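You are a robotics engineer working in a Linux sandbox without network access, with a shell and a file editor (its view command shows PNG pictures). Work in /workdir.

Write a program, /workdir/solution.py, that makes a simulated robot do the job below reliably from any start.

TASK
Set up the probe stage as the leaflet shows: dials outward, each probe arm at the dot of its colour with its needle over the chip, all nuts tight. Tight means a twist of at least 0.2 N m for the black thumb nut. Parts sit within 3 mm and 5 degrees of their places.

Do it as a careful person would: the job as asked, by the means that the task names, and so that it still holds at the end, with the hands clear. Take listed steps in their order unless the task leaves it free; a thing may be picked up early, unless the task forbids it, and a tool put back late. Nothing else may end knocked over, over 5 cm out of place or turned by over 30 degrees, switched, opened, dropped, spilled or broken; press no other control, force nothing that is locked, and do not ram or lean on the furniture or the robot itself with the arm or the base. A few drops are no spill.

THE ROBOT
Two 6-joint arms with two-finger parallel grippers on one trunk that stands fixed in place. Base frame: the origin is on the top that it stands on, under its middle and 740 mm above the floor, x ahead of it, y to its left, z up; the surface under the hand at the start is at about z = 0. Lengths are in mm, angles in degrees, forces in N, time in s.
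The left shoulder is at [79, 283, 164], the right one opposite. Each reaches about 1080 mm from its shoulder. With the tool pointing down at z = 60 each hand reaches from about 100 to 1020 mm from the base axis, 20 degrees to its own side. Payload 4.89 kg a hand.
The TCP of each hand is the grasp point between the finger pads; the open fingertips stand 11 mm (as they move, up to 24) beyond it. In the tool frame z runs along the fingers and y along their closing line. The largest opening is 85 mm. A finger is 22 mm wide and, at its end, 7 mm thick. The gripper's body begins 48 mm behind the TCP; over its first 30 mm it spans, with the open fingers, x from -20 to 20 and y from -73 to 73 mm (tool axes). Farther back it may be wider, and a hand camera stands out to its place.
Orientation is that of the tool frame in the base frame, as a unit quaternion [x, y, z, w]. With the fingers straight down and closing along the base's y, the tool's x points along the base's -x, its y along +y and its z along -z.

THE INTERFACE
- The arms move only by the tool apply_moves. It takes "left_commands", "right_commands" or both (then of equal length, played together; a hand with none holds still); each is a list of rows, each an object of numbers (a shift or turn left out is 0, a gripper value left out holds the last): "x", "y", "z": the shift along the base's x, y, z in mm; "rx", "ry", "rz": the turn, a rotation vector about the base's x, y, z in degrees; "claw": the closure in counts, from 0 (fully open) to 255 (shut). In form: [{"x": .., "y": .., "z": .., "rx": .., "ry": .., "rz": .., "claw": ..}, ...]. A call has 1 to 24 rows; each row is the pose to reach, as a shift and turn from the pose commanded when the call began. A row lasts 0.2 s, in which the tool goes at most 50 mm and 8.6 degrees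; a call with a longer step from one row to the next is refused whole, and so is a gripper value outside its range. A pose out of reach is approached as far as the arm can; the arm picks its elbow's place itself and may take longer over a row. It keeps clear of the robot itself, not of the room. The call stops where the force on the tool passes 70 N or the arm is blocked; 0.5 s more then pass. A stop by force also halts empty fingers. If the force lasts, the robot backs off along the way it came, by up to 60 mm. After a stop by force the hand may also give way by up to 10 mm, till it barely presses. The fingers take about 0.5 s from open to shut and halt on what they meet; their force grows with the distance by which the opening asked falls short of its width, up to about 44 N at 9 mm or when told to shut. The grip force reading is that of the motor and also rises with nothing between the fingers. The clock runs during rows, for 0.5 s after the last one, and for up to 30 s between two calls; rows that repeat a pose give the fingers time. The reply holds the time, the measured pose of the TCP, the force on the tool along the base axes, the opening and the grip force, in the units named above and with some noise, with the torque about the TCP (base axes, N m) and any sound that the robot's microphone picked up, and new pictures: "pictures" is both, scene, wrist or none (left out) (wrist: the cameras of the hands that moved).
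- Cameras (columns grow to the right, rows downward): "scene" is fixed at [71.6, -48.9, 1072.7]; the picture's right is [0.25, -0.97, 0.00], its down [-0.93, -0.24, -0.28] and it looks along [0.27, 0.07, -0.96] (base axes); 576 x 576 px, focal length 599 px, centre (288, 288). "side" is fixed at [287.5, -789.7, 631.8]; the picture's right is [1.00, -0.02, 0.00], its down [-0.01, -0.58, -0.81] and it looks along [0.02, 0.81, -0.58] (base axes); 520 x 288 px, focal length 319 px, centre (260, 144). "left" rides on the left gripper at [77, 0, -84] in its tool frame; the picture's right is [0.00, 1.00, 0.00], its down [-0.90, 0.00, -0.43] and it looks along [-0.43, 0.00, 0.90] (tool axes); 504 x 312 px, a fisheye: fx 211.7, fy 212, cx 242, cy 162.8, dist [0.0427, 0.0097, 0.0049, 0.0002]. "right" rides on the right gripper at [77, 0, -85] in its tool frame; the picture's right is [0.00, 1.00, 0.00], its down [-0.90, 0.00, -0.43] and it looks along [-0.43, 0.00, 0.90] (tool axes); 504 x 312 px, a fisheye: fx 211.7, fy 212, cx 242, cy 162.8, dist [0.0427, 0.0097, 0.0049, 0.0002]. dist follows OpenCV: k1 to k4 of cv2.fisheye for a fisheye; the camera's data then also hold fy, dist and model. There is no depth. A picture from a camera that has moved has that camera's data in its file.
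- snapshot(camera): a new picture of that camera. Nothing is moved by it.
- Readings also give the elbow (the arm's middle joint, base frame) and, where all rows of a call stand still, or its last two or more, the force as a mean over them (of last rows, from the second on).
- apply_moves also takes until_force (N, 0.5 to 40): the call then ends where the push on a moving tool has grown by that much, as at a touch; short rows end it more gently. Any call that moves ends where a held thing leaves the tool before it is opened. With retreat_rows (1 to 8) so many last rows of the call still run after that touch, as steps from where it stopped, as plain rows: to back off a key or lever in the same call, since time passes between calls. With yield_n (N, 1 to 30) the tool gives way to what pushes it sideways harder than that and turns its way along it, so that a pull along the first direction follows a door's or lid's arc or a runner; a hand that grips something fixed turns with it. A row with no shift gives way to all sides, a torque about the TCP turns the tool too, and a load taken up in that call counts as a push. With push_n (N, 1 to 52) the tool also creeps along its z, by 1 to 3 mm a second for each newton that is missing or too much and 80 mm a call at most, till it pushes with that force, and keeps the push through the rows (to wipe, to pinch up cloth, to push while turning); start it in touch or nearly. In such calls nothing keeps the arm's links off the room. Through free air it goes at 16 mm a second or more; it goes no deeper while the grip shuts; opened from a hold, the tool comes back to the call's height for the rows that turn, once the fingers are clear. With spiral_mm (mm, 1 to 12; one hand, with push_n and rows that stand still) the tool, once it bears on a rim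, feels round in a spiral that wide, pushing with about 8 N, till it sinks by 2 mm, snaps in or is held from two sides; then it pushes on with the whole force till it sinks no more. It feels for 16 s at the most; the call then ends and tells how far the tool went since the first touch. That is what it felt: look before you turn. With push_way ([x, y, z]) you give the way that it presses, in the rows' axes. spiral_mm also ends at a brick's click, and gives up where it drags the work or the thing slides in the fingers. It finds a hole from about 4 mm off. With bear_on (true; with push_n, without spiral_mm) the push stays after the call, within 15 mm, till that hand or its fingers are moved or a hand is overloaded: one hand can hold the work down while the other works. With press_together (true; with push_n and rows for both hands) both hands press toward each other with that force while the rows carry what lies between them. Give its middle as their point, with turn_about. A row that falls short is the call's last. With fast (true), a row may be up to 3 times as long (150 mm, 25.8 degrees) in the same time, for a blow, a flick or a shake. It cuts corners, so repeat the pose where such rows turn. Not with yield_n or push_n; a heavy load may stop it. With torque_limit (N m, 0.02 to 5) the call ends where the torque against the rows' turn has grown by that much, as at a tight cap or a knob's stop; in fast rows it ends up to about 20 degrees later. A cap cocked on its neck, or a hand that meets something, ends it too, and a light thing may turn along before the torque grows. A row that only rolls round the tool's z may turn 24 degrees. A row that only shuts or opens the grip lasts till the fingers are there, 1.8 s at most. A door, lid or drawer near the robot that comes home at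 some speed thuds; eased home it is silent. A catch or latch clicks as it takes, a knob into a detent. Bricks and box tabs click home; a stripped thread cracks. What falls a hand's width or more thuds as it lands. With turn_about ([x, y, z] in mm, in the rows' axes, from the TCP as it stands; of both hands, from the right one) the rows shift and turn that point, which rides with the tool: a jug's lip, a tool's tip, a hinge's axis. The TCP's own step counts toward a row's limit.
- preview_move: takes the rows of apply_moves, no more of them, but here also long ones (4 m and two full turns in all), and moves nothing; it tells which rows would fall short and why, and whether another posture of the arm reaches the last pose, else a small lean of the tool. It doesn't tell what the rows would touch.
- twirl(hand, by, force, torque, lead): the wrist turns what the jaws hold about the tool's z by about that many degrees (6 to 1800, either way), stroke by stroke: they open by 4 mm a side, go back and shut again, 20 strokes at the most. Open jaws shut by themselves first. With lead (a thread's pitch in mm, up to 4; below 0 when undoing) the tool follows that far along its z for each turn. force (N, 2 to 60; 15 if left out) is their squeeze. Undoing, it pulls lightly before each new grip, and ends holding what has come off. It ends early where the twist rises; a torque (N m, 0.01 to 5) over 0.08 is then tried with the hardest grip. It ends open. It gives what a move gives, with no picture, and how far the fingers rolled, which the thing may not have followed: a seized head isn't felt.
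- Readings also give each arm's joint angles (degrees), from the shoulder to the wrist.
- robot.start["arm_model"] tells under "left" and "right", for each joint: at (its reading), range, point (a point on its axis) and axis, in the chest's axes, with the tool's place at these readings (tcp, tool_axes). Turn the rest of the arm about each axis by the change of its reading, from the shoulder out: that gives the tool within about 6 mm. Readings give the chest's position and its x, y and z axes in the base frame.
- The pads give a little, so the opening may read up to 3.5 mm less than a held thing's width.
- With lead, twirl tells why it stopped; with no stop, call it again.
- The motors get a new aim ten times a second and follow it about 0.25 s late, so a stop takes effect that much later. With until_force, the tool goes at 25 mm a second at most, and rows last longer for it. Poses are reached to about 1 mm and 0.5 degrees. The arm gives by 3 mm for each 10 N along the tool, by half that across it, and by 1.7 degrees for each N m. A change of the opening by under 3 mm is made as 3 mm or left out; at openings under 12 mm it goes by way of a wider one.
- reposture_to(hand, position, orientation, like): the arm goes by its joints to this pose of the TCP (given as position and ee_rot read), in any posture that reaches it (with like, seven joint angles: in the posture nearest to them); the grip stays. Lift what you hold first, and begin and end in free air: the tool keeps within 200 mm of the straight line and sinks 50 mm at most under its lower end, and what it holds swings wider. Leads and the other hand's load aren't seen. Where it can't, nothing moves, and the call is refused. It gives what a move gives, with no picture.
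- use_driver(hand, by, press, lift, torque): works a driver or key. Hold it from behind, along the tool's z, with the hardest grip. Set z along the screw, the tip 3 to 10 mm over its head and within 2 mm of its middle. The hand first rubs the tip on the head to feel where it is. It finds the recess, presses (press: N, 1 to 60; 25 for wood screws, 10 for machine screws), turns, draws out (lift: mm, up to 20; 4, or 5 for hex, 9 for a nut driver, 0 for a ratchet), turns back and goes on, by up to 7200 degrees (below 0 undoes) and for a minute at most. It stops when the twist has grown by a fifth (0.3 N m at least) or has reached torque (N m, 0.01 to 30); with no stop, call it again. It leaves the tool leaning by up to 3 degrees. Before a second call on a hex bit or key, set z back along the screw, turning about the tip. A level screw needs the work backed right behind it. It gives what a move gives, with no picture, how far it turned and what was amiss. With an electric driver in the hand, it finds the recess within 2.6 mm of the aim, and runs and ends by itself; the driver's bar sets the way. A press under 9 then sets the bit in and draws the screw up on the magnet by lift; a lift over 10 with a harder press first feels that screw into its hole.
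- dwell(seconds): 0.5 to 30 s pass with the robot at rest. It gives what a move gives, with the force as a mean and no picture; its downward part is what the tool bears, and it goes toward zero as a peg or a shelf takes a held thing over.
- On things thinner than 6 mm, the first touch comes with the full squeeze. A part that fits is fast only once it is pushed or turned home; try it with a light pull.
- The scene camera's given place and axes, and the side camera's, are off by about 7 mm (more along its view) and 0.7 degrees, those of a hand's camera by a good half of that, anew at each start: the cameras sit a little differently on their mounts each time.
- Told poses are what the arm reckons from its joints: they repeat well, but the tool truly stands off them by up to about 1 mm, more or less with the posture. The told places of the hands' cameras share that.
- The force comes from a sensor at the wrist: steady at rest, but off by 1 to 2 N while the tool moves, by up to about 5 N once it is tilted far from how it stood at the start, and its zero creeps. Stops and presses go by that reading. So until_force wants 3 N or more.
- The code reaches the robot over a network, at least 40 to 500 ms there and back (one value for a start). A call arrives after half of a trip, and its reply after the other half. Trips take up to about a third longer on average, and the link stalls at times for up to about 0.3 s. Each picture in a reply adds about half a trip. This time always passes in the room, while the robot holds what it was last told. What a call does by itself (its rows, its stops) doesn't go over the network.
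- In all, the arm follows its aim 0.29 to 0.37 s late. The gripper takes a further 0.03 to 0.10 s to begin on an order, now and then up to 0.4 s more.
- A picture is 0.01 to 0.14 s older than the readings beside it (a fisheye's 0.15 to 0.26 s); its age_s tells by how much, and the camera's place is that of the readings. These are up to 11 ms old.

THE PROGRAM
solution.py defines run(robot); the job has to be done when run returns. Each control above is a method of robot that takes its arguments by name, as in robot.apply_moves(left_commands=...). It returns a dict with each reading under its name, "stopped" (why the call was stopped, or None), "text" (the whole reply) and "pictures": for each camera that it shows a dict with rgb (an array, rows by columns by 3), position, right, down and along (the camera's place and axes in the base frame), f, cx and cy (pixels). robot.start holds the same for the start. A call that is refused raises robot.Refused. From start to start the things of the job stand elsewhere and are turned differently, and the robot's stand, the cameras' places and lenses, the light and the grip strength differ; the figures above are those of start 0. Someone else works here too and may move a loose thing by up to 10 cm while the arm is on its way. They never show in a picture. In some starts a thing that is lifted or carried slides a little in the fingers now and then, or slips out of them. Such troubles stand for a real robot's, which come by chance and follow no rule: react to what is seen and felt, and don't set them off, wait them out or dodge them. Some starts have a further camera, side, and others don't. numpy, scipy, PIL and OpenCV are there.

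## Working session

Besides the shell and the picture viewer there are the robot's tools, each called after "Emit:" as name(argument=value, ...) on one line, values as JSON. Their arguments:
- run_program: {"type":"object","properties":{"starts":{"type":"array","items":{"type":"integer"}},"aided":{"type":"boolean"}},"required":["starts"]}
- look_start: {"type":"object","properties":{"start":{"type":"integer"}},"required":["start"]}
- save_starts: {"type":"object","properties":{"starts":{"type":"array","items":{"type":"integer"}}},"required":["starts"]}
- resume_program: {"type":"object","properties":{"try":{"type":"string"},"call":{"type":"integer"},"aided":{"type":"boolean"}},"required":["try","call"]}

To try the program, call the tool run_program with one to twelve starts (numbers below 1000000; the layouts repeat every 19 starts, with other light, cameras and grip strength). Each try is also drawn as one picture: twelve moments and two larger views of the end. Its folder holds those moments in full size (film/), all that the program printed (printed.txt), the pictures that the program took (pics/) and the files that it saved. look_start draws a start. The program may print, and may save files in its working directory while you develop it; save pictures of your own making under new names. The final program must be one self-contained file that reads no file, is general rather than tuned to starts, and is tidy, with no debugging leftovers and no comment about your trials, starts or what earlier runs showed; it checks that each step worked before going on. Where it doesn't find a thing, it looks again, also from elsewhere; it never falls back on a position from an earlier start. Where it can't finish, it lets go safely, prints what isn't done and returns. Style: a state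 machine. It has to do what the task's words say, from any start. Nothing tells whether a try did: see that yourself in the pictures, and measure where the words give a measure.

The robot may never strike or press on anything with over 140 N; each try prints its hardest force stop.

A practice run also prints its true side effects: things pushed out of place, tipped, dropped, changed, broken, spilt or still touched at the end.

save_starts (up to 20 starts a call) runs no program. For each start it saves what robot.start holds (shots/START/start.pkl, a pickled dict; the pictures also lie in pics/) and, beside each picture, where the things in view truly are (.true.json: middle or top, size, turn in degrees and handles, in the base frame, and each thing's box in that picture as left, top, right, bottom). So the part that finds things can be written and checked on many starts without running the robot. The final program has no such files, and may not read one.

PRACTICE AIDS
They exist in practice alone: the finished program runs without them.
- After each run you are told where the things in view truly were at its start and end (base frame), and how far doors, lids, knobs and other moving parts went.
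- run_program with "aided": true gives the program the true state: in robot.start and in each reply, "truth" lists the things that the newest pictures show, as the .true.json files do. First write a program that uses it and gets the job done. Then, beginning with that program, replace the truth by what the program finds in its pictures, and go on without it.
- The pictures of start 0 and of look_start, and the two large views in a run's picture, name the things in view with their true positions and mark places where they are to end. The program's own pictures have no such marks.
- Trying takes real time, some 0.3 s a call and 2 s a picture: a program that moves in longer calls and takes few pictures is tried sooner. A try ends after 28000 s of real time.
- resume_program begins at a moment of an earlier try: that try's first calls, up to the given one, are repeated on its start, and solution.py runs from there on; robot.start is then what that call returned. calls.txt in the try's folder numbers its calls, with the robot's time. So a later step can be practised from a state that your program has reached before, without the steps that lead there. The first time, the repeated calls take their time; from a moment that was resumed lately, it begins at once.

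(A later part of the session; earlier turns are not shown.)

```bash
cd /workdir; sed -n 1,290p dev/src/60_job.py
```

```text
# --------------------------------------------------------------------------------------
# The job
# --------------------------------------------------------------------------------------

class Seat:
    """Where a part belongs, in the stage's frame; ledges are the heights over it at which the part may catch."""

    def __init__(self, kind, name, T, ledges):
        self.kind, self.name, self.pose, self.ledges = kind, name, T, ledges
        self.turns_freely = kind in (CHUCK, NUT)
        self.part, self.is_tight, self.is_done = None, False, False

    def poses(self, stage):
        return [stage @ self.pose @ pose(R=turn(Z, yaw)) for yaw in (range(0, 360, 30) if self.turns_freely else [0])]

    def misfit(self, stage, part):
        """How far a part is off sideways and in height, and by what angle."""
        T = inverse(stage @ self.pose) @ part.pose
        offset = apply(T, self.kind.centre) - self.kind.centre
        twist = angle(T[:3, 2], Z) if self.turns_freely else np.linalg.norm(turn_vector(T[:3, :3]))
        return math.hypot(*offset[:2]), offset[2], twist

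    def holds(self, stage, part):
        if part is None or part.kind is not self.kind:
            return False
        aside, above, twist = self.misfit(stage, part)
        if self.kind is NUT:
            return aside < 2.5 and -NUT_TRAVEL - 2.5 < above < 3.5 and twist < 10
        return aside < 2.3 and abs(above) < 2.3 and twist < 4.5


NUT_TRAVEL, NUT_PITCH, NUT_TORQUE = 7.5, 1.25, 0.3
THREAD_END = 69.0


def leaflet_steps(colours):
    """The seats, step by step as the leaflet lists them."""
    chuck = Seat(CHUCK, "the chuck", pose((0, 0, PLATE_TOP)), [8.0])
    carrier = Seat(CARRIER, "the chip carrier", pose((0, 0, PLATE_TOP + 12), turn(Z, -90)), [4.0])
    stations = []
    for direction, colour in zip(STATIONS, colours):
        stack = ((POSITIONER, PLATE_TOP, [PLATE_TOP + 6]), (PROBE_ARMS[colour], PLATE_TOP + 30, [PLATE_TOP + 34]),
                 (NUT, PLATE_TOP + 42 + NUT_TRAVEL, []))
        stations.append([Seat(kind, f"the {kind.name} at the {COLOUR_NAMES[colour]} dot", station_frame(direction, z),
                              [level - z for level in (STUD_TOP, THREAD_END, *guides) if level > z])
                         for kind, z, guides in stack])
    return [[chuck], [carrier], *zip(*stations)]


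def creeping(T, height, ledges):
    """Poses from a height straight down to a little under T, in short steps where a touch is likely."""
    way = []
    while height > -3.5:
        height -= np.clip(min(abs(height - 1 - ledge) for ledge in (*ledges, 0)) - 1.5, 1, 4)
        way.append(shifted(T, height * Z))
    return way


class Hold:
    """A part between the fingers of an arm."""

    SLIDES = [(x, 0, z, 0, pitch, 0) for x, z in ((0, 0), (4, 0), (-4, 0), (0, 4)) for pitch in (0, 9, -9, 20, -20)]

    def __init__(self, arm, kind, planned, slack):
        self.arm, self.kind, self.planned, self.slack = arm, kind, planned, slack
        self.grip, self.origin = planned, arm.pose

    @property
    def pose(self):
        return self.arm.pose @ inverse(self.grip.pose)

    @property
    def load(self):
        return apply(inverse(self.grip.pose), self.kind.feet)

    @property
    def is_firm(self):
        return -4.0 < self.arm.opening - self.grip.width < 2.5

    @property
    def has_slid(self):
        d = difference(self.planned.pose, self.grip.pose)
        return np.linalg.norm(d[:3]) > 4.5 or np.linalg.norm(d[3:5]) > 9

    def measure(self, bench):
        """Looks where the part sits in the fingers; returns the view."""
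        if not self.is_firm:
            raise Setback(f"the {self.kind.name} has left the fingers")
        view, tool = self.arm.cell.view(self.arm), self.arm.pose
        search = bench.search(self.kind, [view])
        pivot = tool @ pose((0, 0, fingertip(self.grip.width) - 4))
        spreads = (2.0, 0.8, 0.6, 0.7, 3.0, 3.0 if self.kind is CARRIER else 0.7)
        fits = [search.sharpen(nudged(pivot, slide) @ inverse(pivot) @ self.pose, spreads, (3, 2, 1.5, 1.5), tool[:3, :3])
                for slide in self.SLIDES]
        best = max(fits, key=lambda fit: fit.merit + 25 * (fit is fits[0]))
        if best.support < 0.3:
            raise Setback(f"the {self.kind.name} is not seen where the fingers should hold it")
        self.grip = Grip(inverse(best.pose) @ tool, self.grip.width, 0.0)
        return view

    def height_over(self, target):
        return self.pose[2, 3] - target[2, 3]

    def lower(self, target, ledges, force):
        """Takes the part straight down toward a pose until it touches something."""
        self.arm.follow(creeping(target @ self.grip.pose, self.height_over(target), ledges), until_force=force)
        if not self.is_firm:
            raise Setback(f"the {self.kind.name} has left the fingers")

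    def sink(self, target, ledges):
        """Lowers the part and feels its way past what it catches on; tells whether it got home."""
        for _ in range(len(ledges) + 1):
            self.lower(target, ledges, 7)
            caught_at = self.height_over(target)
            if caught_at < min(ledges[-1] / 2 + 0.2, 3):
                return True
            self.arm.cell.call("apply_moves", **self.arm.rows([self.arm.pose] * 2),
                               push_n=9, spiral_mm=5, push_way=[0, 0, -1])
            if self.height_over(target) > caught_at - 1.5:
                break
            target = shifted(self.pose, -self.height_over(target) * Z)
        return False

    def lift(self, distance):
        self.arm.move(steps(self.arm.pose, shifted(self.arm.pose, distance * Z), 10))


State = enum.Enum("State", "LOCATE CALIBRATE SURVEY CHOOSE SEARCH INSPECT GRASP CARRY SET_DOWN INSERT CHECK TIGHTEN "
                           "RECOVER REVIEW FINISH")


class Job:
    """The state machine: each state is the method of its name, and returns the next state."""

    MOST_SETBACKS, MOST_SURVEYS, MOST_STATES = 12, 3, 600

    def __init__(self, robot):
        self.robot, self.cell = robot, Cell(robot)
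        self.bench, self.steps = self.cell.bench, []
        self.open_seats, self.seat, self.part = [], None, None
        self.hold, self.planner, self.moves, self.target = None, None, 1, None
        self.stage_in_doubt, self.lost_at, self.in_the_way, self.last_view = True, None, False, None
        self.setbacks, self.surveys, self.troubles, self.banned = 0, 0, [], []

    def run(self):
        state = State.LOCATE
        try:
            for _ in range(self.MOST_STATES):
                state = self.advance(state)
                if state is State.FINISH:
                    break
        finally:
            self.finish()

    def advance(self, state):
        try:
            return getattr(self, state.name.lower())()
        except (Setback, self.robot.Refused) as setback:
            print(f"{state.name.lower()}: {setback}")
            self.count_setback()
            return State.RECOVER if self.setbacks < self.MOST_SETBACKS else State.FINISH

    def count_setback(self):
        """Counts the setbacks since the last part was fitted, and notes where they came about."""
        self.setbacks += 1
        if self.part is not None:
            self.troubles.append(self.part.centre)

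    def locate(self):
        """Finds the stage."""
        for arm in self.cell.arms.values():
            if arm.pose[2, 3] < 335:
                arm.move(steps(arm.pose, shifted(arm.pose, (340 - arm.pose[2, 3]) * Z)))
        for hand, place in (("left", (290, 60, 300)), ("right", (290, -110, 320)), ("left", (290, 200, 330)),
                            ("right", (320, 0, 380))):
            arm = self.cell.active = self.cell.arms[hand]
            try:
                arm.travel(tool_pose(place), opening=FULL_OPENING)
            except NoWay:
                continue
            stage = find_stage(arm.picture())
            if stage is not None:
                self.bench.place_stage(stage)
                self.cell.update_room()
                return State.CALIBRATE
        raise Setback("the stage is not in sight")

    def calibrate(self):
        """Measures the stage and how each camera sits on its mount, and reads the dots."""
        stages, all_pictures = [], []
        for arm in sorted(self.cell.arms.values(), key=lambda arm: arm is not self.cell.active):
            side, middle, pictures = SIDE[arm.hand], self.bench.stage[:3, 3], []
            facing = heading(middle - arm.linkage.base) + 15 * side
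            for aside, yaw, height in ((0, -100, 135), (0, 0, 135), (0, 100, 135), (110, 60, 230), (0, 50, 170), (0, -50, 170)):
                if len(pictures) < 4:
                    try:
                        arm.travel(tool_pose(middle + [0, side * aside, height], facing + side * yaw), opening=FULL_OPENING)
                    except NoWay:
                        continue
                    pictures.append(arm.picture())
            if len(pictures) < 3:
                raise NoWay(f"the {arm.hand} camera cannot look at the stage from enough sides")
            mount, stage, support = calibrate(pictures, self.bench.stage, self.bench.fitted_solids())
            if support < 0.45:
                raise Setback(f"the {arm.hand} camera's pictures do not agree on the stage")
            self.cell.active, arm.mount = arm, mount
            stages.append(stage)
            all_pictures += pictures
        self.bench.place_stage(between(*stages, 0.5))
        if not self.steps:
            self.bench.board = self.bench.stage
            self.steps = leaflet_steps(dot_colours(all_pictures, self.bench.stage))
        self.stage_in_doubt = False
        self.cell.update_room()
        return State.SURVEY

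    def cover(self, spots, distance, views):
        """Adds views until each spot is seen from two sides."""
        for spot in spots:
            for _ in range(2):
                showing = [view for view in views if view.picture.shows(spot[None], MAST + STAGE.core.at(self.bench.stage))[0]
                           and np.linalg.norm(view.eye - spot) < distance + 100 and angle(view.eye - spot, Z) < 48]
                view = self.cell.look_at(spot, distance, (20, 5, 35), showing) if len(showing) < 2 else None
                if view is None:
                    break
                views.append(view)
        return views

    def survey(self):
        """Looks all over the bench for the parts; farther and closer if that has been in vain."""
        y0, side = self.bench.board[1, 3], SIDE[self.cell.active.hand]
        xs, ys = ((450, 320, 180, 40), (90, 230, 380)) if not self.surveys else ((500, 380, 260, 130, 0, -100), (50, 190, 330, 480))
        spots = [np.array([x, y0 + way * y, 15.0]) for way in (side, -side) for row, y in enumerate(ys) for x in xs[::(-1) ** row]]
        spots = [spot + (PLATE.at(self.bench.stage).distance(spot)[0] < 10) * 50 * Z for spot in spots
                 if self.cell.furniture.distance(spot)[0] > 10
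                 and all(np.linalg.norm((spot - arm.linkage.base)[:2]) > 110 for arm in self.cell.arms.values())]
        views = self.cover(spots, 300 - 25 * self.surveys, [])
        self.bench.loose = []
        self.bench.find_leaflet(views)
        reach = 520 + 120 * bool(self.surveys)
        self.bench.take_stock(views, (420 - reach, reach + 20, y0 - reach, y0 + reach))
        self.cell.update_room()
        self.surveys += 1
        return State.CHOOSE

    def choose(self):
        """Picks the next part within the first step of the leaflet that is not done."""
        self.seat, self.part, self.in_the_way = None, None, False
        open_steps = ([seat for seat in step if not seat.is_done] for step in self.steps)
        self.open_seats = next(filter(None, open_steps), [])
        if not self.open_seats:
            return State.REVIEW
        self.seat = next((seat for seat in self.open_seats if seat.part), None)
        if self.seat:
            return State.CHECK
        parts = [part for part in self.bench.loose if any(seat.kind is part.kind for seat in self.open_seats)]
        if parts:
            self.part = min(parts, key=self.effort)
            return State.INSPECT
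        return State.SURVEY if self.surveys < self.MOST_SURVEYS else State.FINISH

    def effort(self, part):
        """Near parts come first; those that lie badly, under others or where something went wrong come last."""
        others = sum((other.solids for other in self.bench.loose if other is not part), Solids())
        covered = not others.clears(apply(shifted(part.pose, 8 * Z), part.kind.cloud), 1)
        return (np.linalg.norm(part.centre - self.cell.active.pose[:3, 3]) + 300 * (part.pose[2, 2] < 0.9) + 500 * covered
                + 400 * sum(np.linalg.norm(part.centre - place) < 40 for place in self.troubles))

    def search(self):
        """Looks round the place where a part was lost."""
        place, self.lost_at = np.r_[self.lost_at[:2], 0.0], None
        place[2] = self.bench.ground().under(place) + 12
        missing, views = sum(map(self.bench.missing, Bench.STOCK)), []
        for spots in ([place], circle(place, 100, 4)):
            self.cover(spots, 230, views)
            self.bench.take_stock(views, (place[0] - 190, place[0] + 190, place[1] - 190, place[1] + 190))
            if sum(map(self.bench.missing, Bench.STOCK)) < missing:
                break
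        self.cell.update_room()
        return State.CHOOSE

    def look_closely(self, part, views):
        """Adds close views until they leave no doubt about a part's pose; returns its sighting, or None."""
        found = None
        for count in range(len(views), 5):
            from_side = part.kind.needle is not None and count % 2
            view = (self.cell.look_at(part.centre, 170, (55, 45, 35) if from_side else (35, 20, 50), views,
                                      part.pose[:3, 0] if from_side else None)
                    or self.cell.look_at(part.centre, 240, (20, 5, 35), views))
```

```bash
cd /workdir; sed -n 291,600p dev/src/60_job.py
```

```text
            views += [view] if view else []
            if count > 0:
                found = self.bench.search(part.kind, views, part).around(part.centre, 14, [part.pose])
                if view is None or (found.lead > 30 if found else count > 1):
                    break
        return found

    def inspect(self):
        """Measures the chosen part, and sees whether its neighbours still lie as they did."""
        views = []
        found = self.look_closely(self.part, views)
        self.bench.forget(self.part)
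        if found is None or any(found.overlaps(other) for other in self.bench.fitted):
            self.lost_at = self.part.centre
            raise Setback(f"the {self.part.kind.name} is no longer there")
        self.part = found
        self.bench.loose = [other for other in self.bench.loose if not (other.kind is found.kind and other.overlaps(found))]
        self.bench.loose.append(found)
        self.seat = next((seat for seat in self.open_seats if seat.holds(self.bench.stage, found)), None)
        if self.seat:
            self.seat.part = found
            return State.CHECK
        self.bench.revise(views, found)
        self.cell.update_room()
        return State.GRASP

    def make_plan(self):
        seats = [T for seat in self.open_seats if seat.kind is self.part.kind and not self.in_the_way
                 for T in seat.poses(self.bench.stage)]
        self.planner = Planner(self.cell, self.part, seats, self.banned)
        return self.planner.shortest_plan(self.part.pose)

    def make_room(self):
        """Turns to the nearest part that may be what keeps the fingers from the chosen one."""
        cloud = apply(self.part.pose, self.part.kind.cloud)
        gaps = [(other.solids.distance(cloud).min(), other) for other in self.bench.loose if other is not self.part]
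        gap, nearest = min(gaps, key=lambda item: item[0], default=(np.inf, None))
        if gap > 45 or self.in_the_way:
            self.banned = []
            raise Setback(f"there is no way to take the {self.part.kind.name}")
        self.count_setback()
        self.part, self.in_the_way = nearest, True
        return State.INSPECT

    def grasp(self):
        """Takes the part and lifts it."""
        plan = self.make_plan()
        if plan is None:
            return self.make_room()
        (self.moves, arm, grip, slack), part = plan, self.part
        tool = part.pose @ grip.pose
        self.cell.active = arm
        try:
            arm.travel(backed(tool, HOVER), opening=grip.width + slack, then=[tool, shifted(tool, 60 * Z)])
        except NoWay:
            self.banned.append((arm, tool))
            raise
        spreads = (1.5, 1.5, 0.3, 0.3, 0.3, 0.1 if part.kind in (CHUCK, NUT) else 1.5)
        seen = self.bench.search(part.kind, [self.cell.view(arm)], part).sharpen(part.pose, spreads, (3, 2, 1.5, 1.5))
        if not seen.is_plausible or np.linalg.norm(seen.centre - part.centre) > 3.5:
            raise Setback(f"the {part.kind.name} is not where it was seen")
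        tool = seen.pose @ grip.pose
        arm.move(steps(arm.pose, backed(tool, 25), 15))
        stopped = arm.follow(steps(arm.pose, tool, 3) + [tool], until_force=6)
        if stopped and np.linalg.norm(arm.pose[:3, 3] - tool[:3, 3]) > 2:
            self.banned.append((arm, tool))
            raise Setback(f"the fingers touched something on their way to the {part.kind.name}")
        arm.set_opening(0)
        hold = Hold(arm, part.kind, grip, slack)
        if not hold.is_firm:
            self.banned.append((arm, tool))
            arm.set_opening(grip.width + slack)
            raise Setback(f"the fingers did not close on the {part.kind.name} as they should")
        self.hold = hold
        self.bench.forget(part)
        over_plate = PLATE.at(self.bench.stage).grown(15).distance(part.centre * [1, 1, 0])[0] < 0
        hold.lift(max(35.0, STUD_TOP + 12 - apply(part.pose, part.kind.feet)[:, 2].min()) if over_plate else 35.0)
        self.cell.update_room()
        return State.CARRY

    def carry(self):
        """Brings the part over its seat, or over a place from which it can be taken in a better way."""
        hold = self.hold
        hold.measure(self.bench)
        grip = hold.grip if hold.has_slid else hold.planned
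        for is_seat, self.target, hold.slack in self.planner.destinations(hold.arm, grip, hold.pose, self.moves):
            self.seat = self.seat_at(self.target) if is_seat else None
            hover = shifted(self.target, (self.seat.ledges[0] + 12 if is_seat else 18) * Z)
            try:
                hold.arm.travel(hover @ hold.grip.pose, hold.load, then=[self.target @ hold.grip.pose])
            except NoWay:
                continue
            return State.INSERT if is_seat else State.SET_DOWN
        self.banned.append((hold.arm, hold.origin))
        raise NoWay(f"the {hold.kind.name} cannot be brought to its place as it is held")

    def seat_at(self, T):
        return min((seat for seat in self.open_seats if seat.kind is self.hold.kind),
                   key=lambda seat: np.linalg.norm((self.bench.stage @ seat.pose - T)[:3, 3]))

    def let_go(self):
        """Opens the fingers and draws back; returns the part as it should lie now."""
        hold, self.hold = self.hold, None
        part = Sighting(hold.kind, hold.pose)
        self.bench.loose.append(part)
        hold.arm.set_opening(hold.grip.width + hold.slack)
        hold.arm.move(steps(hold.arm.pose, backed(hold.arm.pose, HOVER), 12) + [backed(hold.arm.pose, HOVER)])
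        return part

    def set_down(self):
        """Puts the part down on the board."""
        hold = self.hold
        hold.measure(self.bench)
        hold.arm.move(steps(hold.arm.pose, shifted(self.target, 10 * Z) @ hold.grip.pose, 10))
        hold.lower(self.target, [], 4)
        self.part = self.let_go()
        self.cell.update_room()
        return State.CHOOSE if self.in_the_way else State.INSPECT

    def stage_as_seen(self, views):
        """The stage's pose by these views alone, which takes out most of the arm's own error."""
        others = self.bench.fitted_solids() + (self.hold.kind.solids.at(self.hold.pose).grown(1) if self.hold else Solids())
        stage, support = fit_pose([view.picture for view in views], STAGE, self.bench.stage,
                                  (1.5, 1.5, 0.3, 0.03, 0.03, 0.4), (4, 3, 2, 1.5, 1.5), others)
        if support < 0.33:
            self.stage_in_doubt = True
            raise Setback("the stage is not where it was")
        return stage

    def line_up(self):
        """Brings the part just above its pin, rim or stud; returns the pose that it is to be lowered to."""
        hold = self.hold
        for _ in range(3):
            view = hold.measure(self.bench)
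            target = self.stage_as_seen([view]) @ inverse(self.bench.stage) @ self.target
            tool = shifted(target, (self.seat.ledges[0] + 6) * Z) @ hold.grip.pose
            if angle(tool[:3, 2], -Z) > Planner.STEEPEST_AT_SEAT + 15 or not hold.arm.fits(tool):
                raise Setback(f"the {hold.kind.name} has turned in the fingers")
            aside, twist = np.linalg.norm((tool - hold.arm.pose)[:2, 3]), difference(hold.arm.pose, tool)[3:]
            hold.arm.move(steps(hold.arm.pose, tool, 8, 4) + [tool])
            if aside < 2 and np.linalg.norm(twist) < 3:
                break
        return target

    def insert(self):
        """Lowers the part into its seat, and lets go once it has sunk home."""
        hold, seat = self.hold, self.seat
        for _ in range(3):
            target = self.line_up()
            if hold.sink(target, seat.ledges):
                seat.part = self.let_go()
                self.last_view = self.cell.view(hold.arm)
                return State.CHECK
            hold.lift(max(seat.ledges[0] + 10 - hold.height_over(target), 5))
        raise Setback(f"{seat.name} does not go into its place")

    def check(self):
        """Sees whether the part sits as it should; if not, it counts as loose again."""
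        seat, bench = self.seat, self.bench
        views, self.last_view = [self.last_view] if self.last_view else [], None
        found = self.look_closely(seat.part, views)
        stage = self.stage_as_seen(views)
        bench.place_stage(stage)
        bench.forget(seat.part)
        if not seat.holds(stage, found):
            self.lost_at, seat.part, seat.is_tight = None if found else seat.part.centre, None, False
            bench.loose += [found] if found else []
            raise Setback(f"{seat.name} does not sit as it should")
        above = seat.misfit(stage, found)[1] if seat.kind is NUT else 0.0
        seat.part = Sighting(seat.kind, shifted(bench.stage @ seat.pose, above * Z))
        bench.fitted.append(seat.part)
        self.cell.update_room()
        if seat.kind is NUT and not (seat.is_tight and above < 2.3 - NUT_TRAVEL):
            return State.TIGHTEN
        seat.is_done, self.setbacks, self.surveys, self.banned = True, 0, 0, []
        return State.CHOOSE

    def reach_nut(self):
        """Puts the open fingers of one hand round the nut on its stud; returns the arm."""
        place = apply(self.seat.part.pose, (0, 0, 5 + fingertip(26)))
        options = []
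        for arm, yaw in itertools.product(self.cell.arms.values(), range(0, 360, 30)):
            sweep = [tool_pose(place, yaw + roll) for roll in range(-120, 121, 60)]
            options.append((arm.cramp(sweep, margin=-180) + 10 * (arm is not self.cell.active) + arm.cramp(sweep[2:3], 20)
                            + 0.02 * abs(wrap(yaw - lean_and_yaw(arm.pose)[1])), arm, sweep))
        for cost, arm, sweep in sorted(options, key=lambda option: option[0])[:4]:
            try:
                arm.travel(backed(sweep[2], 30), opening=40, then=sweep[2:3], beside=sweep)
            except NoWay:
                continue
            search = self.bench.search(NUT, [self.cell.view(arm)], self.seat.part)
            nut = search.sharpen(self.seat.part.pose, (1.5, 1.5, 0.2, 0.1, 0.1, 0.1), (3, 2, 1.5, 1.5))
            if not nut.is_plausible:
                raise Setback(f"{self.seat.name} is not where it was seen")
            tool = shifted(sweep[2], (nut.centre - self.seat.part.centre) * [1, 1, 0])
            if arm.follow(steps(arm.pose, tool, 4) + [tool], until_force=6):
                raise Setback("the fingers touched something on their way to the nut")
            return arm
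        raise NoWay(f"no hand can get at {self.seat.name}")

    def tighten(self):
        """Screws the nut down until the wrist feels the twist that is asked for."""
        seat = self.seat
        was_stuck, seat.is_tight = seat.is_tight, False
        arm = self.reach_nut()
        top = arm.pose[2, 3]
        if was_stuck:
            self.count_setback()
            self.cell.call("twirl", hand=arm.hand, by=-240, force=15, lead=-NUT_PITCH)
        for _ in range(6):
            stopped = self.cell.call("twirl", hand=arm.hand, by=1200, force=15, torque=NUT_TORQUE, lead=NUT_PITCH)
            if stopped or top - arm.pose[2, 3] > NUT_TRAVEL + 2:
                break
        seat.is_tight = bool(stopped) and "rose to the torque" in stopped
        seat.part.pose = shifted(seat.part.pose, (arm.pose[2, 3] - top) * Z)
        arm.set_opening(40)
        arm.move(steps(arm.pose, backed(arm.pose, HOVER), 12) + [backed(arm.pose, HOVER)])
        if not seat.is_tight:
            raise Setback(f"{seat.name} has not come tight")
        self.last_view = self.cell.view(arm)
        return State.CHECK

    def recover(self):
        """Gets the hand free and empty, so that the step can begin anew."""
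        hold, arm, self.last_view = self.hold, self.cell.active, None
        if hold and hold.is_firm:
            self.put_back()
        elif hold:
            self.hold, self.lost_at = None, hold.pose[:3, 3]
            arm.set_opening(hold.grip.width + hold.slack)
        if not self.cell.skyline.clears(apply(arm.pose, hand_points(0.0)[0]), 0):
            arm.follow(steps(arm.pose, backed(arm.pose, 40), 10), until_force=15)
        self.cell.update_room()
        if self.stage_in_doubt:
            return State.LOCATE
        return State.CHOOSE if self.lost_at is None else State.SEARCH

    def put_back(self):
        """Sets the held part down on a free place, else where it came from, else where the hand is."""
        hold, failed = self.hold, self.hold.pose
        places = Planner(self.cell, Sighting(hold.kind, failed), [], []).destinations(hold.arm, hold.grip, failed, 1)
        for tool in [T @ hold.grip.pose for _, T, _ in places] + [hold.origin]:
            try:
                hold.arm.travel(shifted(tool, 25 * Z), hold.load, then=[tool])
                break
            except NoWay:
                continue
        height = apply(hold.pose, hold.kind.feet)[:, 2].min()
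        hold.lower(shifted(hold.pose, -height * Z), [BOARD_TOP, PLATE_TOP], 4)
        self.let_go()

    def review(self):
        """Takes a last look at the chip carrier and at the nuts, which hold all the rest."""
        for seat in (*self.steps[1], *self.steps[-1]):
            views = []
            found = self.look_closely(seat.part, views)
            seat.is_done = seat.holds(self.stage_as_seen(views), found)
        return State.FINISH

    def finish(self):
        """Lets go of whatever is held, takes both hands clear and tells what is not done."""
        for action in [self.put_back] * bool(self.hold) + [arm.withdraw for arm in self.cell.arms.values()]:
            try:
                action()
            except (Setback, self.robot.Refused) as setback:
                print(f"finish: {setback}")
        undone = [seat.name for step in self.steps for seat in step if not seat.is_done] if self.steps else ["everything"]
        print("Not done: " + ", ".join(undone) if undone else "The probe stage is set up and all nuts are tight.")


def run(robot):
    Job(robot).run()
```

```bash
cd /workdir; cat dev/t20.py; echo ------; cat dev/mock.py; echo -----; cat dev/hard.py; echo ----; cat dev/all20.sh dev/harness.py dev/stop_early.py; cat dev/ed.py
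```

```text
import pickle,glob,sys,time,os
for f in sorted(glob.glob('dev/src/*.py')): exec(compile(open(f).read(),f,'exec'))
exec(open('dev/mock.py').read())
K=int(sys.argv[1]); exec(open('dev/harness.py').read().replace("open('log.txt'","open('/tmp/mock%d.txt'"%K).replace("pickle.dump(_SHOTS, open('shots.pkl', 'wb')); ",""))
KIND={'brass chuck':CHUCK,'chip carrier':CARRIER,'probe positioner':POSITIONER,'black thumb nut':NUT,**{k.name:k for k in PROBE_ARMS.values()}}
class World(Mock):
    def __init__(s,k):
        super().__init__(k); s.stage=pose((273,[t for t in s.truth if 'board' in t['name']][0]['centre'][1],0)); s.parts=[]; s.held=None
        g=Ground(BOARD.at(s.stage))
        for t in s.truth:
            if t['name'] not in KIND: continue
            kind=KIND[t['name']]; best=None
            for d in range(0,360,15):
                R=turn(turn(Z,d)@X,t['tilt'])
                if t['tilt']>60: R=turn(X,90*(1 if d<180 else -1))
                R=turn(Z,t['yaw']-heading(R[:,0]))@R; T=pose(t['centre']-R@_MID[kind],R)
                f=apply(T,kind.feet); gap=abs((f[:,2]-g.under(f)).min())
                if best is None or gap<best[0]: best=gap,T
            T=best[1]; f=apply(T,kind.pieces[0][0].surface(3.)); T[2,3]-=min((f[:,2]-g.under(f)).min(),0)
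            s.parts.append(Sighting(kind,T))
    def tool(s,h): return pose(s.r[h+'_position'],Rotation.from_quat(s.r[h+'_ee_rot']).as_matrix())
    def apply_moves(s,**kw):
        h='left' if 'left_commands' in kw else 'right'; rows=kw[h+'_commands']; j=_J[0]; stopped=None
        super().apply_moves(**kw)
        if s.held and 'claw' not in rows[-1]:
            if s.held[0]==h:
                s.held[1].pose=s.tool(h)@s.held[2]
                if 'until_force' in kw:
                    d=j.target[2,3]-s.held[1].pose[2,3]
                    if d>0: s.r[h+'_position'][2]+=d; s.held[1].pose=s.tool(h)@s.held[2]; stopped='touch'
        elif rows[-1].get('claw')==255:
            p=min(s.parts,key=lambda p:np.linalg.norm(p.centre-apply(s.tool(h),(0,0,20)))); s.held=(h,p,inverse(s.tool(h))@p.pose)
            y=apply(s.held[2],p.kind.pieces[0][0].surface(2.))[:,1]; s.r[h+'_opening']=y.max()-y.min()
        elif s.held and s.held[0]==h: s.held=None
        return dict(s.r,stopped=stopped,text='')
    def twirl(s,hand,**kw):
        p=min(s.parts,key=lambda p:np.linalg.norm(p.centre-apply(s.tool(hand),(0,0,20)))); p.pose=shifted(p.pose,-7.5*Z); s.r[hand+'_position'][2]-=7.5
        return dict(s.r,stopped='the twist at the wrist rose to the torque asked for',text='')
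    def snapshot(s,camera): return dict(super().snapshot(camera),truth=None)
W=World(K)
if len(sys.argv)>2: exec(sys.argv[2])
find_stage=lambda p:W.stage
calibrate=lambda ps,st,o:(np.zeros(6),W.stage,.8)
dot_colours=lambda *a:(RED,YELLOW,GREEN,BLUE)
fit_pose=lambda ps,m,T,*a:(T.copy(),.7)
class View:
    def __init__(s,p,st): s.picture,s.eye=p,p.eye[:3,3]
def take_stock(self,views,area):
    for p in W.parts:
        if self.missing(p.kind)>0 and not any(np.linalg.norm(p.centre-o.centre)<8 for o in self.loose+self.fitted): self.loose.append(Sighting(p.kind,p.pose.copy()))
Bench.take_stock=take_stock
def fl(self,v): y=[t for t in W.truth if 'leaflet' in t['name']][0]['centre'][1]; self.leaflet=leaflet_space(y-240,y+240)
Bench.find_leaflet=fl
def near(kind,c): return Sighting(kind,min((p for p in W.parts if p.kind is kind),key=lambda p:np.linalg.norm(p.centre-c)).pose.copy(),.7)
_sharpen=lambda self,T,*a,**k:near(self.kind,apply(T,self.kind.centre))
Search.around=lambda self,c,*a:near(self.kind,c)
t0=time.time(); run(W); _print(K,'calls',W.n,'cpu %.0f'%(time.time()-t0))
------
import pickle,glob,sys,time
sys.path.insert(0,'dev')
from layouts import layout
class Mock:
    class Refused(Exception): pass
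    def __init__(s,k):
        s.k=k; s.start=pickle.load(open(f'shots/{k}/start.pkl','rb')); s.r={k:v for k,v in s.start.items() if k not in('pictures','arm_model')}; s.n=0; s.previews=0
        s.truth=layout(k)
        if not any('board' in t['name'] for t in s.truth): s.truth.append(dict(name='pink kit board',centre=[325,-10,8],size=[760,320,16]))
    def apply_moves(s,**kw):
        for h in HANDS:
            rows=kw.get(h+'_commands')
            if not rows: continue
            assert len(rows)<=24
            prev=np.eye(4)
            for r in rows:
                T=pose([r.get(a,0) for a in 'xyz'],turn_by([r.get(a,0) for a in('rx','ry','rz')])); d=difference(prev,T); prev=T
                assert np.linalg.norm(d[:3])<=50 and np.linalg.norm(d[3:])<=(24 if np.hypot(*d[3:5])<.5 and np.linalg.norm(d[:3])<1 else 8.6),d
                if 'claw' in r: s.r[h+'_opening']=85.2*(1-r['claw']/255)
            s.r[h+'_position']=np.array(s.r[h+'_position'])+T[:3,3]
            s.r[h+'_ee_rot']=Rotation.from_matrix(T[:3,:3]@Rotation.from_quat(s.r[h+'_ee_rot']).as_matrix()).as_quat()
            s.r['clock']+=.2*len(rows)+.8
        s.n+=1; return dict(s.r)
    STRICT=3.0
    def preview_move(s,**kw):
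        s.previews+=1; s.r['clock']+=.4; h='left' if 'left_commands' in kw else 'right'
        lk={k:Linkage(k,s.start['arm_model'][k],np.array([0,0,164.])) for k in HANDS}
        tool=lambda k:pose(s.r[k+'_position'],Rotation.from_quat(s.r[k+'_ee_rot']).as_matrix())
        T=tool(OTHER[h]); oth=Posture(T,*lk[OTHER[h]].solve(T)); T0=tool(h); need=s.STRICT+max(s.r[h+'_opening']-40,0)*.17
        need=min(need,Posture(T0,*lk[h].solve(T0)).gap(oth)-.5)
        for i,r in enumerate(kw[h+'_commands']):
            T=pose(T0[:3,3]+[r[a] for a in 'xyz'],turn_by([r[a] for a in('rx','ry','rz')])@T0[:3,:3]); q=lk[h].solve(T)
            if not q or Posture(T,*q).gap(oth)<need: return dict(text='would fall short: row %d of %d gap %.0f'%(i+1,len(kw[h+'_commands']),Posture(T,*q).gap(oth) if q else -99))
        return dict(text='every row is in reach')
    def snapshot(s,camera):
        T=pose(s.r[camera+'_position'],Rotation.from_quat(s.r[camera+'_ee_rot']).as_matrix()); d=dict(s.start['pictures'][camera])
        d.update(position=apply(T,LENS),right=T[:3,1],down=T[:3,:3]@[-.903,0,-.429],along=T[:3,:3]@[-.429,0,.903])
        return dict(pictures={camera:d},truth=s.truth,stopped=None)
-----
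# exec'd inside t20 (after W is built): best gaps for the parts near bases
import sys
cell=Cell(W); b=cell.bench; b.stage=b.board=W.stage; b.loose=[Sighting(p.kind,p.pose) for p in W.parts]
y=[t for t in W.truth if 'leaflet' in t['name']][0]['centre'][1]; b.leaflet=leaflet_space(y-240,y+240); cell.update_room()
rich={}
for a in cell.arms.values():
    rich[a.hand]=[]
    for f in range(-90,171,15):
        for r,z in ((370,370),(260,640),(560,300)):
            f2=SIDE[a.hand]*min(f,165); T=tool_pose(a.linkage.base*[1,1,0]+turn(Z,f2)@[r,a.linkage.offsets[2],z],f2); p=a.posture(T)
            if p and p.own_gap>10 and (MAST.distance(p.spheres[Posture.SHOULDER:,:3])-p.spheres[Posture.SHOULDER:,3]).min()>20: rich[a.hand].append(((f,r),p))
for part in b.loose:
    d=[np.linalg.norm((part.centre-a.linkage.base)[:2]) for a in cell.arms.values()]
    if min(d)>160: continue
    pl=Planner(cell,part,[],[]); grips,poses,tips=all_grips(part.kind); T=part.pose
    leans=pl.lean(poses,T[2,:3],pl.MOST_ROLL); u=np.flatnonzero(leans<pl.STEEPEST); u=u[pl.above_ground(T,tips[u])]; res=[]
    for i in u:
        tool=T@poses[i]; P=[tool,backed(tool,HOVER),shifted(tool,35*Z)]
        for a in cell.arms.values():
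            ps=[a.fits(t) for t in P]
            if not all(ps): continue
            g0=max(min(p.gap(q) for p in ps) for _,q in a.other.parks); own=min(p.own_gap for p in ps)
            res.append((g0,own,i,a,ps))
    out=[]
    for near in (True,False):
        rs=[r for r in res if (np.linalg.norm((part.centre-r[3].linkage.base)[:2])<200)==near]; rs.sort(key=lambda r:-r[0]); ok=[]
        for r in rs[:150]:
            if pl.slack(T,grips[r[2]]) is not None: ok.append(r)
            if len(ok)>=12: break
        if not ok: out.append('-'); continue
        r=ok[0]; s='%s gap %.0f lean %.0f'%('own' if near else 'far',r[0],leans[r[2]])
        if not near:
            g,k,l=max((min(p.gap(q) for p in r[4]),k,leans[r[2]]) for r in ok for k,q in rich[r[3].other.hand]); s+=' rich %.0f %s lean %.0f'%(g,k,l)
        out.append(s)
    _print(K,part.kind.name[:10],part.centre.round(),'d %.0f tilt %.0f'%(min(d),angle(T[:3,2],Z)),'|',' | '.join(out))
sys.exit()
----
#!/bin/sh
cd /workdir; for k in ${@:-0 1 2 3 4 5 6 7 8 9 10 11 12 13 14 15 16 17 18}; do echo $k; done | OMP_NUM_THREADS=1 OPENBLAS_NUM_THREADS=1 xargs -P2 -I{} sh -c 'timeout 200 python3 dev/t20.py {} > /tmp/o{}.txt 2>&1; echo "{}: $(grep -v "^The probe\|calls" /tmp/o{}.txt | sort | uniq -c | tr -s " " | cut -c1-90 | tr "\n" ";") previews refused $(grep -c refused /tmp/mock{}.txt)"'

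# ---- development harness ----
import pickle, time, traceback, zlib
np.set_printoptions(precision=1, suppress=True, linewidth=200)
_LOG = open('log.txt', 'w'); _SHOTS = []; _J = [None]; _T0 = time.time(); _STATE = ['']; _N = [0]
def log(*a):
    c = _J[0].cell.readings['clock'] if _J[0] else 0
    _print('%6.1f' % c, *a, file=_LOG, flush=True)
_print = print
def fmt(T): return '%s yaw %.1f tilt %.1f' % (T[:3, 3], heading(T[:, 0]), angle(T[:3, 2], Z))
_call = Cell.call
def call(self, name, **kw):
    stopped = _call(self, name, **kw); r = self.readings
    h = kw.get('hand') or ('left' if 'left_commands' in kw else 'right')
    opts = {k: v for k, v in kw.items() if 'commands' not in k and k != 'hand'}
    rows = kw.get(h + '_commands', [])
    extra = [t[:200] for t in r['text'].split('\n') if not t.startswith(('left_', 'right_', 'chest', 'clock', 'stopped', 'truth')) and 'joints allow' not in t and t]
    if opts or stopped or extra or len(rows) == 1 or VERBOSE:
        log('    ', name[:5], h[0], len(rows), opts, np.array(r[h + '_position']), 'F', np.array(r[h + '_force']), 'o', r[h + '_opening'], (stopped or '')[:200], extra or '')
    return stopped
VERBOSE = False
Cell.call = call
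def picture(self):
    o = self.cell.robot.snapshot(camera=self.hand); data = o['pictures'][self.hand]; sp = self.blinds(self.posture(self.pose)); j = _J[0]
    d = dict(data); d['rgb'] = cv2.imencode('.png', np.asarray(data['rgb'], np.uint8))[1]
    _SHOTS.append(dict(tag=_STATE[0], hand=self.hand, data=d, tool=self.pose, opening=self.opening, spheres=sp, truth=o.get('truth'), mount=self.mount,
                       clock=self.cell.readings['clock'], stage=j.bench.stage, board=j.bench.board, loose=[(p.kind.name, p.pose) for p in j.bench.loose],
                       fitted=[(p.kind.name, p.pose) for p in j.bench.fitted], part=j.part and (j.part.kind.name, j.part.pose),
                       hold=j.hold and (j.hold.kind.name, j.hold.grip.pose, j.hold.planned.pose, j.hold.grip.width), seat=j.seat and (j.seat.kind.name, j.seat.pose)))
    p = Picture(data, self.pose, self.opening, self.mount, sp); p.index = len(_SHOTS) - 1
    return p
Arm.picture = picture
_MID = {CHUCK: (0, 0, 8), CARRIER: (0, 0, 7.5), POSITIONER: (6.5, 0, 17), NUT: (0, 0, 7), **{k: (-27, 0, 4.5) for k in PROBE_ARMS.values()}}
def truth_of(kind, T):
    tr = [t for t in (_SHOTS[-1]['truth'] or []) if kind.name in t['name']]
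    if not tr: return ''
    m = apply(T, _MID[kind]); t = min(tr, key=lambda t: np.linalg.norm(m - t['centre']))
    return '| err %s yaw %.0f/%.0f tilt %.0f/%.0f' % (m - t['centre'], heading(T[:, 0]), t['yaw'], angle(T[:3, 2], Z), t['tilt'])
_advance = Job.advance
def advance(self, state):
    _J[0] = self; _STATE[0] = state.name; t = time.process_time()
    log(state.name, self.seat.name if self.seat else self.part.kind.name if self.part else '', '#%d' % len(_SHOTS)) if state is not State.CHOOSE else None
    nxt = _advance(self, state)
    if state in (State.SURVEY, State.SEARCH):
        log('   missing', {k.name: self.bench.missing(k) for k in Bench.STOCK if self.bench.missing(k)})
        if state is State.SURVEY: log('   ', ' '.join('%s(%.0f,%.0f,t%.0f)' % (p.kind.name[:3], *p.centre[:2], angle(p.pose[:3, 2], Z)) for p in self.bench.loose))
    if time.process_time() - t > 8: log('   cpu %.0f' % (time.process_time() - t))
    if nxt is State.RECOVER: _N[0] += 1
    if STOP(self, state): return State.FINISH
    return nxt
def STOP(job, state): return False
Job.advance = advance
def print(*a): _print(*a); log('!!', *a)
_look = Job.look_closely
def look_closely(self, part, views):
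    f = _look(self, part, views)
    log('   seen in', [v.picture.index for v in views], *(('%s sup %.2f share %.2f lead %.0f' % (fmt(f.pose), f.support, f.share, f.lead), truth_of(f.kind, f.pose)) if f else ('nothing',)))
    return f
Job.look_closely = look_closely
_plan = Job.make_plan
def make_plan(self):
    r = _plan(self)
    if r:
        moves, arm, g, sl = r; T = self.part.pose @ g.pose
        log('   plan', moves, arm.hand, 'lean %.0f/%.0f yaw %.0f tip %s cost %.0f slack %.0f' % (angle(T[:3, 2], -Z), angle(g.pose[:3, 2], -Z), lean_and_yaw(T)[1], apply(g.pose, (0, 0, fingertip(g.width))), g.cost, sl))
    return r
Job.make_plan = make_plan
_sharpen = Search.sharpen
def sharpen(self, T, *a, **k):
    s = _sharpen(self, T, *a, **k); _LAST.append(s); del _LAST[:-40]
    if _STATE[0] in ('GRASP', 'TIGHTEN'): log('   hover #%d shift %s yaw %.1f sup %.2f share %.2f' % (len(_SHOTS) - 1, s.centre - apply(T, self.kind.centre), wrap(heading(s.pose[:, 0]) - heading(T[:, 0])), s.support, s.share), truth_of(self.kind, s.pose))
    return s
_LAST = []
Search.sharpen = sharpen
_measure = Hold.measure
def measure(self, bench):
    del _LAST[:]
    v = _measure(self, bench); tool = self.arm.pose
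    s = min(_LAST, key=lambda s: np.abs(s.pose - self.pose).max())
    a, b = inverse(self.planned.pose), inverse(self.grip.pose)
    log('   in hand #%d fit %d shift %s turn %s sup %.2f' % (len(_SHOTS) - 1, _LAST.index(s), apply(b, self.kind.centre) - apply(a, self.kind.centre), turn_vector(b[:3, :3] @ a[:3, :3].T), s.support), truth_of(self.kind, self.pose))
    return v
Hold.measure = measure
_fit_pose = fit_pose
def fit_pose(pictures, model, T, *a):
    r = _fit_pose(pictures, model, T, *a)
    if _STATE[0] != 'LOCATE': log('   stage', r[0][:3, 3], 'd', difference(T, r[0])[[0, 1, 5]], 'sup %.2f' % r[1])
    return r
_calibrate = calibrate
def calibrate(*a):
    r = _calibrate(*a); log('   mount', r[0], 'stage', fmt(r[1]), 'sup %.2f' % r[2]); return r
_lower = Hold.lower
def lower(self, T, *a):
    _lower(self, T, *a); log('   lowered: off', (self.pose - T)[:3, 3], 'yaw %.1f' % wrap(heading(self.pose[:, 0]) - heading(T[:, 0])), 'target', T[:3, 3])
Hold.lower = lower
_misfit = Seat.misfit
def misfit(self, *a):
    r = _misfit(self, *a)
    if _STATE[0] != 'INSPECT': log('   misfit', np.array(r))
    return r
Seat.misfit = misfit
_allows = Arm.allows
def allows(self, way):
    r = _allows(self, way)
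    if not r:
        picked = sorted(set(np.linspace(0, len(way) - 1, 24).round().astype(int)))
        try: t = self.cell.robot.preview_move(**self.rows([way[i] for i in picked]))["text"]
        except Exception as e: t = str(e)
        log('   preview refused', self.hand, self.pose[:3, 3], way[-1][:3, 3], 'other', self.other.pose[:3, 3], t[:300].replace('\n', ' '))
    return r
Arm.allows = allows
_run = run
def run(robot):
    try: _run(robot)
    except Exception: log(traceback.format_exc()); _print(traceback.format_exc()[-600:])
    pickle.dump(_SHOTS, open('shots.pkl', 'wb')); _print('sim %.0f s, real %.0f s, %d pictures' % (_J[0].cell.readings['clock'], time.time() - _T0, len(_SHOTS)))
def STOP(job, state): return (job.cell.readings['clock'] > 3200 or _N[0] >= 10) and state in (State.CHOOSE, State.RECOVER)
def sub(f,a,b,n=1):
    f='/workdir/dev/src/'+f if '/' not in f else f
    s=open(f).read(); assert a in s,(f,a); open(f,'w').write(s.replace(a,b,n))
def cut(f,a,b,new):
    f='/workdir/dev/src/'+f if '/' not in f else f
    s=open(f).read(); i=s.index(a); j=s.index(b,i) if b else len(s); open(f,'w').write(s[:i]+new+s[j:])
```

```bash
cd /workdir; cat dev/shots.py dev/x.sh dev/show.sh dev/ctx.sh; cat dev/layouts.py; cat dev/t18.py; ls shots | head -50; ls runs/011_start0
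```

```text
# helpers to re-load harness shots: exec after the solution's source
import pickle, glob
np.set_printoptions(precision=2, suppress=True, linewidth=200)
KINDS = {k.name: k for k in Bench.STOCK}
def load(run): return pickle.load(open('/workdir/runs/%s/shots.pkl' % run, 'rb'))
def pic(s):
    d = dict(s['data']); d['rgb'] = cv2.imdecode(d['rgb'], 1)
    return Picture(d, s['tool'], s['opening'], s['mount'], s['spheres'])
def view(s): return View(pic(s), bench_of(s))
def bench_of(s):
    b = Bench(); b.stage = s['stage']; b.board = s.get('board', s['stage'])
    b.loose = [Sighting(KINDS[n], T) for n, T in s['loose']]; b.fitted = [Sighting(KINDS[n], T) for n, T in s['fitted']]
    return b
def crop(p, point, r=45, zoom=4, draw=()):
    img = cv2.resize(np.clip(p.image, 0, 255).astype(np.uint8), None, fx=zoom, fy=zoom, interpolation=cv2.INTER_CUBIC)
    for model, T, col in draw:
        pts, tan = model.outline(apply(inverse(T), p.eye[:3, 3]))[:2]
        for a, b in zip(p.project(apply(T, pts - 0.6 * tan)), p.project(apply(T, pts + 0.6 * tan))):
            cv2.line(img, tuple(((a + .5) * zoom).astype(int).tolist()), tuple(((b + .5) * zoom).astype(int).tolist()), col, 1)
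    c = (p.project(np.array([point], float))[0] * zoom).astype(int); R = r * zoom
    img = cv2.copyMakeBorder(img, R, R, R, R, cv2.BORDER_CONSTANT); c = np.clip(c, 0, np.array(img.shape[1::-1]) - 2 * R)
    return img[c[1]:c[1] + 2 * R, c[0]:c[0] + 2 * R]
def sheet(imgs, cols=3, name='/tmp/v.png'):
    imgs = list(imgs); imgs += [np.zeros_like(imgs[0])] * (-len(imgs) % cols)
    cv2.imwrite(name, np.vstack([np.hstack(imgs[i:i + cols]) for i in range(0, len(imgs), cols)])[..., ::-1])
#!/bin/sh
# usage: x.sh < script ; runs the script after the sources and shots helpers
cd /workdir; cat dev/src/*.py dev/shots.py - > /tmp/x_$$.py; timeout ${1:-500} python3 /tmp/x_$$.py; rm /tmp/x_$$.py
#!/bin/sh
sed -e "s/stopped in row \([0-9]*\) ([a-z]* hand): the force on the tool changed by as much as was asked.*/TOUCH \1/" -e "s/'until_force'/uf/" $1/log.txt | tr -s ' ' | cut -c1-${2:-190}
#!/bin/sh
# usage: ctx.sh RUN PATTERN [before] [after] [width] [max]
dev/show.sh runs/$1 ${5:-200} | grep -m${6:-9} -B${3:-6} -A${4:-0} -- "$2"
import json,glob,pickle,numpy as np
def layout(k):
    out=[]
    for f in sorted(glob.glob(f'shots/{k}/pics/*.true.json')):
        t=json.load(open(f)); t=t if isinstance(t,list) else t['things']
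        for x in t:
            if not any(y['name']==x['name'] and y['centre']==x['centre'] for y in out): out.append(x)
    return out
if __name__=='__main__':
  for k in range(19):
    L=layout(k); s=pickle.load(open(f'shots/{k}/start.pkl','rb'))
    sh={'brass chuck':'CH','chip carrier':'CA','probe positioner':'P','black thumb nut':'N','probe stage leaflet':'LF','pink kit board':'B'}
    print(k,len(L),'L',np.round(s['left_position']),'R',np.round(s['right_position']),' '.join(f"{sh.get(x['name'],x['name'][0])}({x['centre'][0]:.0f},{x['centre'][1]:.0f},{x['centre'][2]:.0f},y{x['yaw']:.0f}{',t%d'%x['tilt'] if x['tilt']>2 else ''})" for x in sorted(L,key=lambda x:sh.get(x['name'],'a'))))
import pickle,glob,sys,time
for f in sorted(glob.glob('dev/src/[0-6]*.py')): exec(compile(open(f).read(),f,'exec'))
exec(open('dev/mock.py').read()); np.set_printoptions(precision=1,suppress=True)
m=Mock(0); c=Cell(m); st=pose((273,-10,0)); c.bench.stage=st; c.bench.leaflet=leaflet_space(-250,230); c.update_room()
S=[s[0] for s in leaflet_steps((RED,YELLOW,GREEN,BLUE))]
for seat in S:
    k=seat.kind
    t0=time.time(); print(k.name,len(all_grips(k)[0]),'%.1f'%(time.time()-t0))
    for up in k.ups:
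        R=turn(Z,40)@resting_turn(up); T=pose((300,-300,8-(k.pieces[0][0].surface(8.)@R.T)[:,2].min()),R)
        part=Sighting(k,T); t0=time.time(); out=''
        for i in range(5):
            P=Planner(c,Sighting(k,T),seat.poses(st),[]); r=P.shortest_plan(T)
            if not r: out+=' NO PLAN'; break
            moves,arm,g,sl=r; last,tg,s2=next(P.destinations(arm,g,T,moves))
            out+=' | %d%s %.0f->%.0f tip %s c%.0f at %s'%(moves,arm.hand[0],angle((T@g.pose)[:3,2],-Z),angle((tg@g.pose)[:3,2],-Z),apply(g.pose,(0,0,fingertip(g.width))).round(),g.cost,tg[:2,3].round())
            T=tg
            if last: break
        print('  ',up,'%.1fs'%(time.time()-t0),out,flush=True)
    c.bench.fitted.append(Sighting(k,st@seat.pose))
0
1
10
11
12
13
14
15
16
17
18
2
3
4
5
6
7
8
9
calls.txt
film
film.png
log.txt
pics
printed.txt
shots.pkl
solution.py
```

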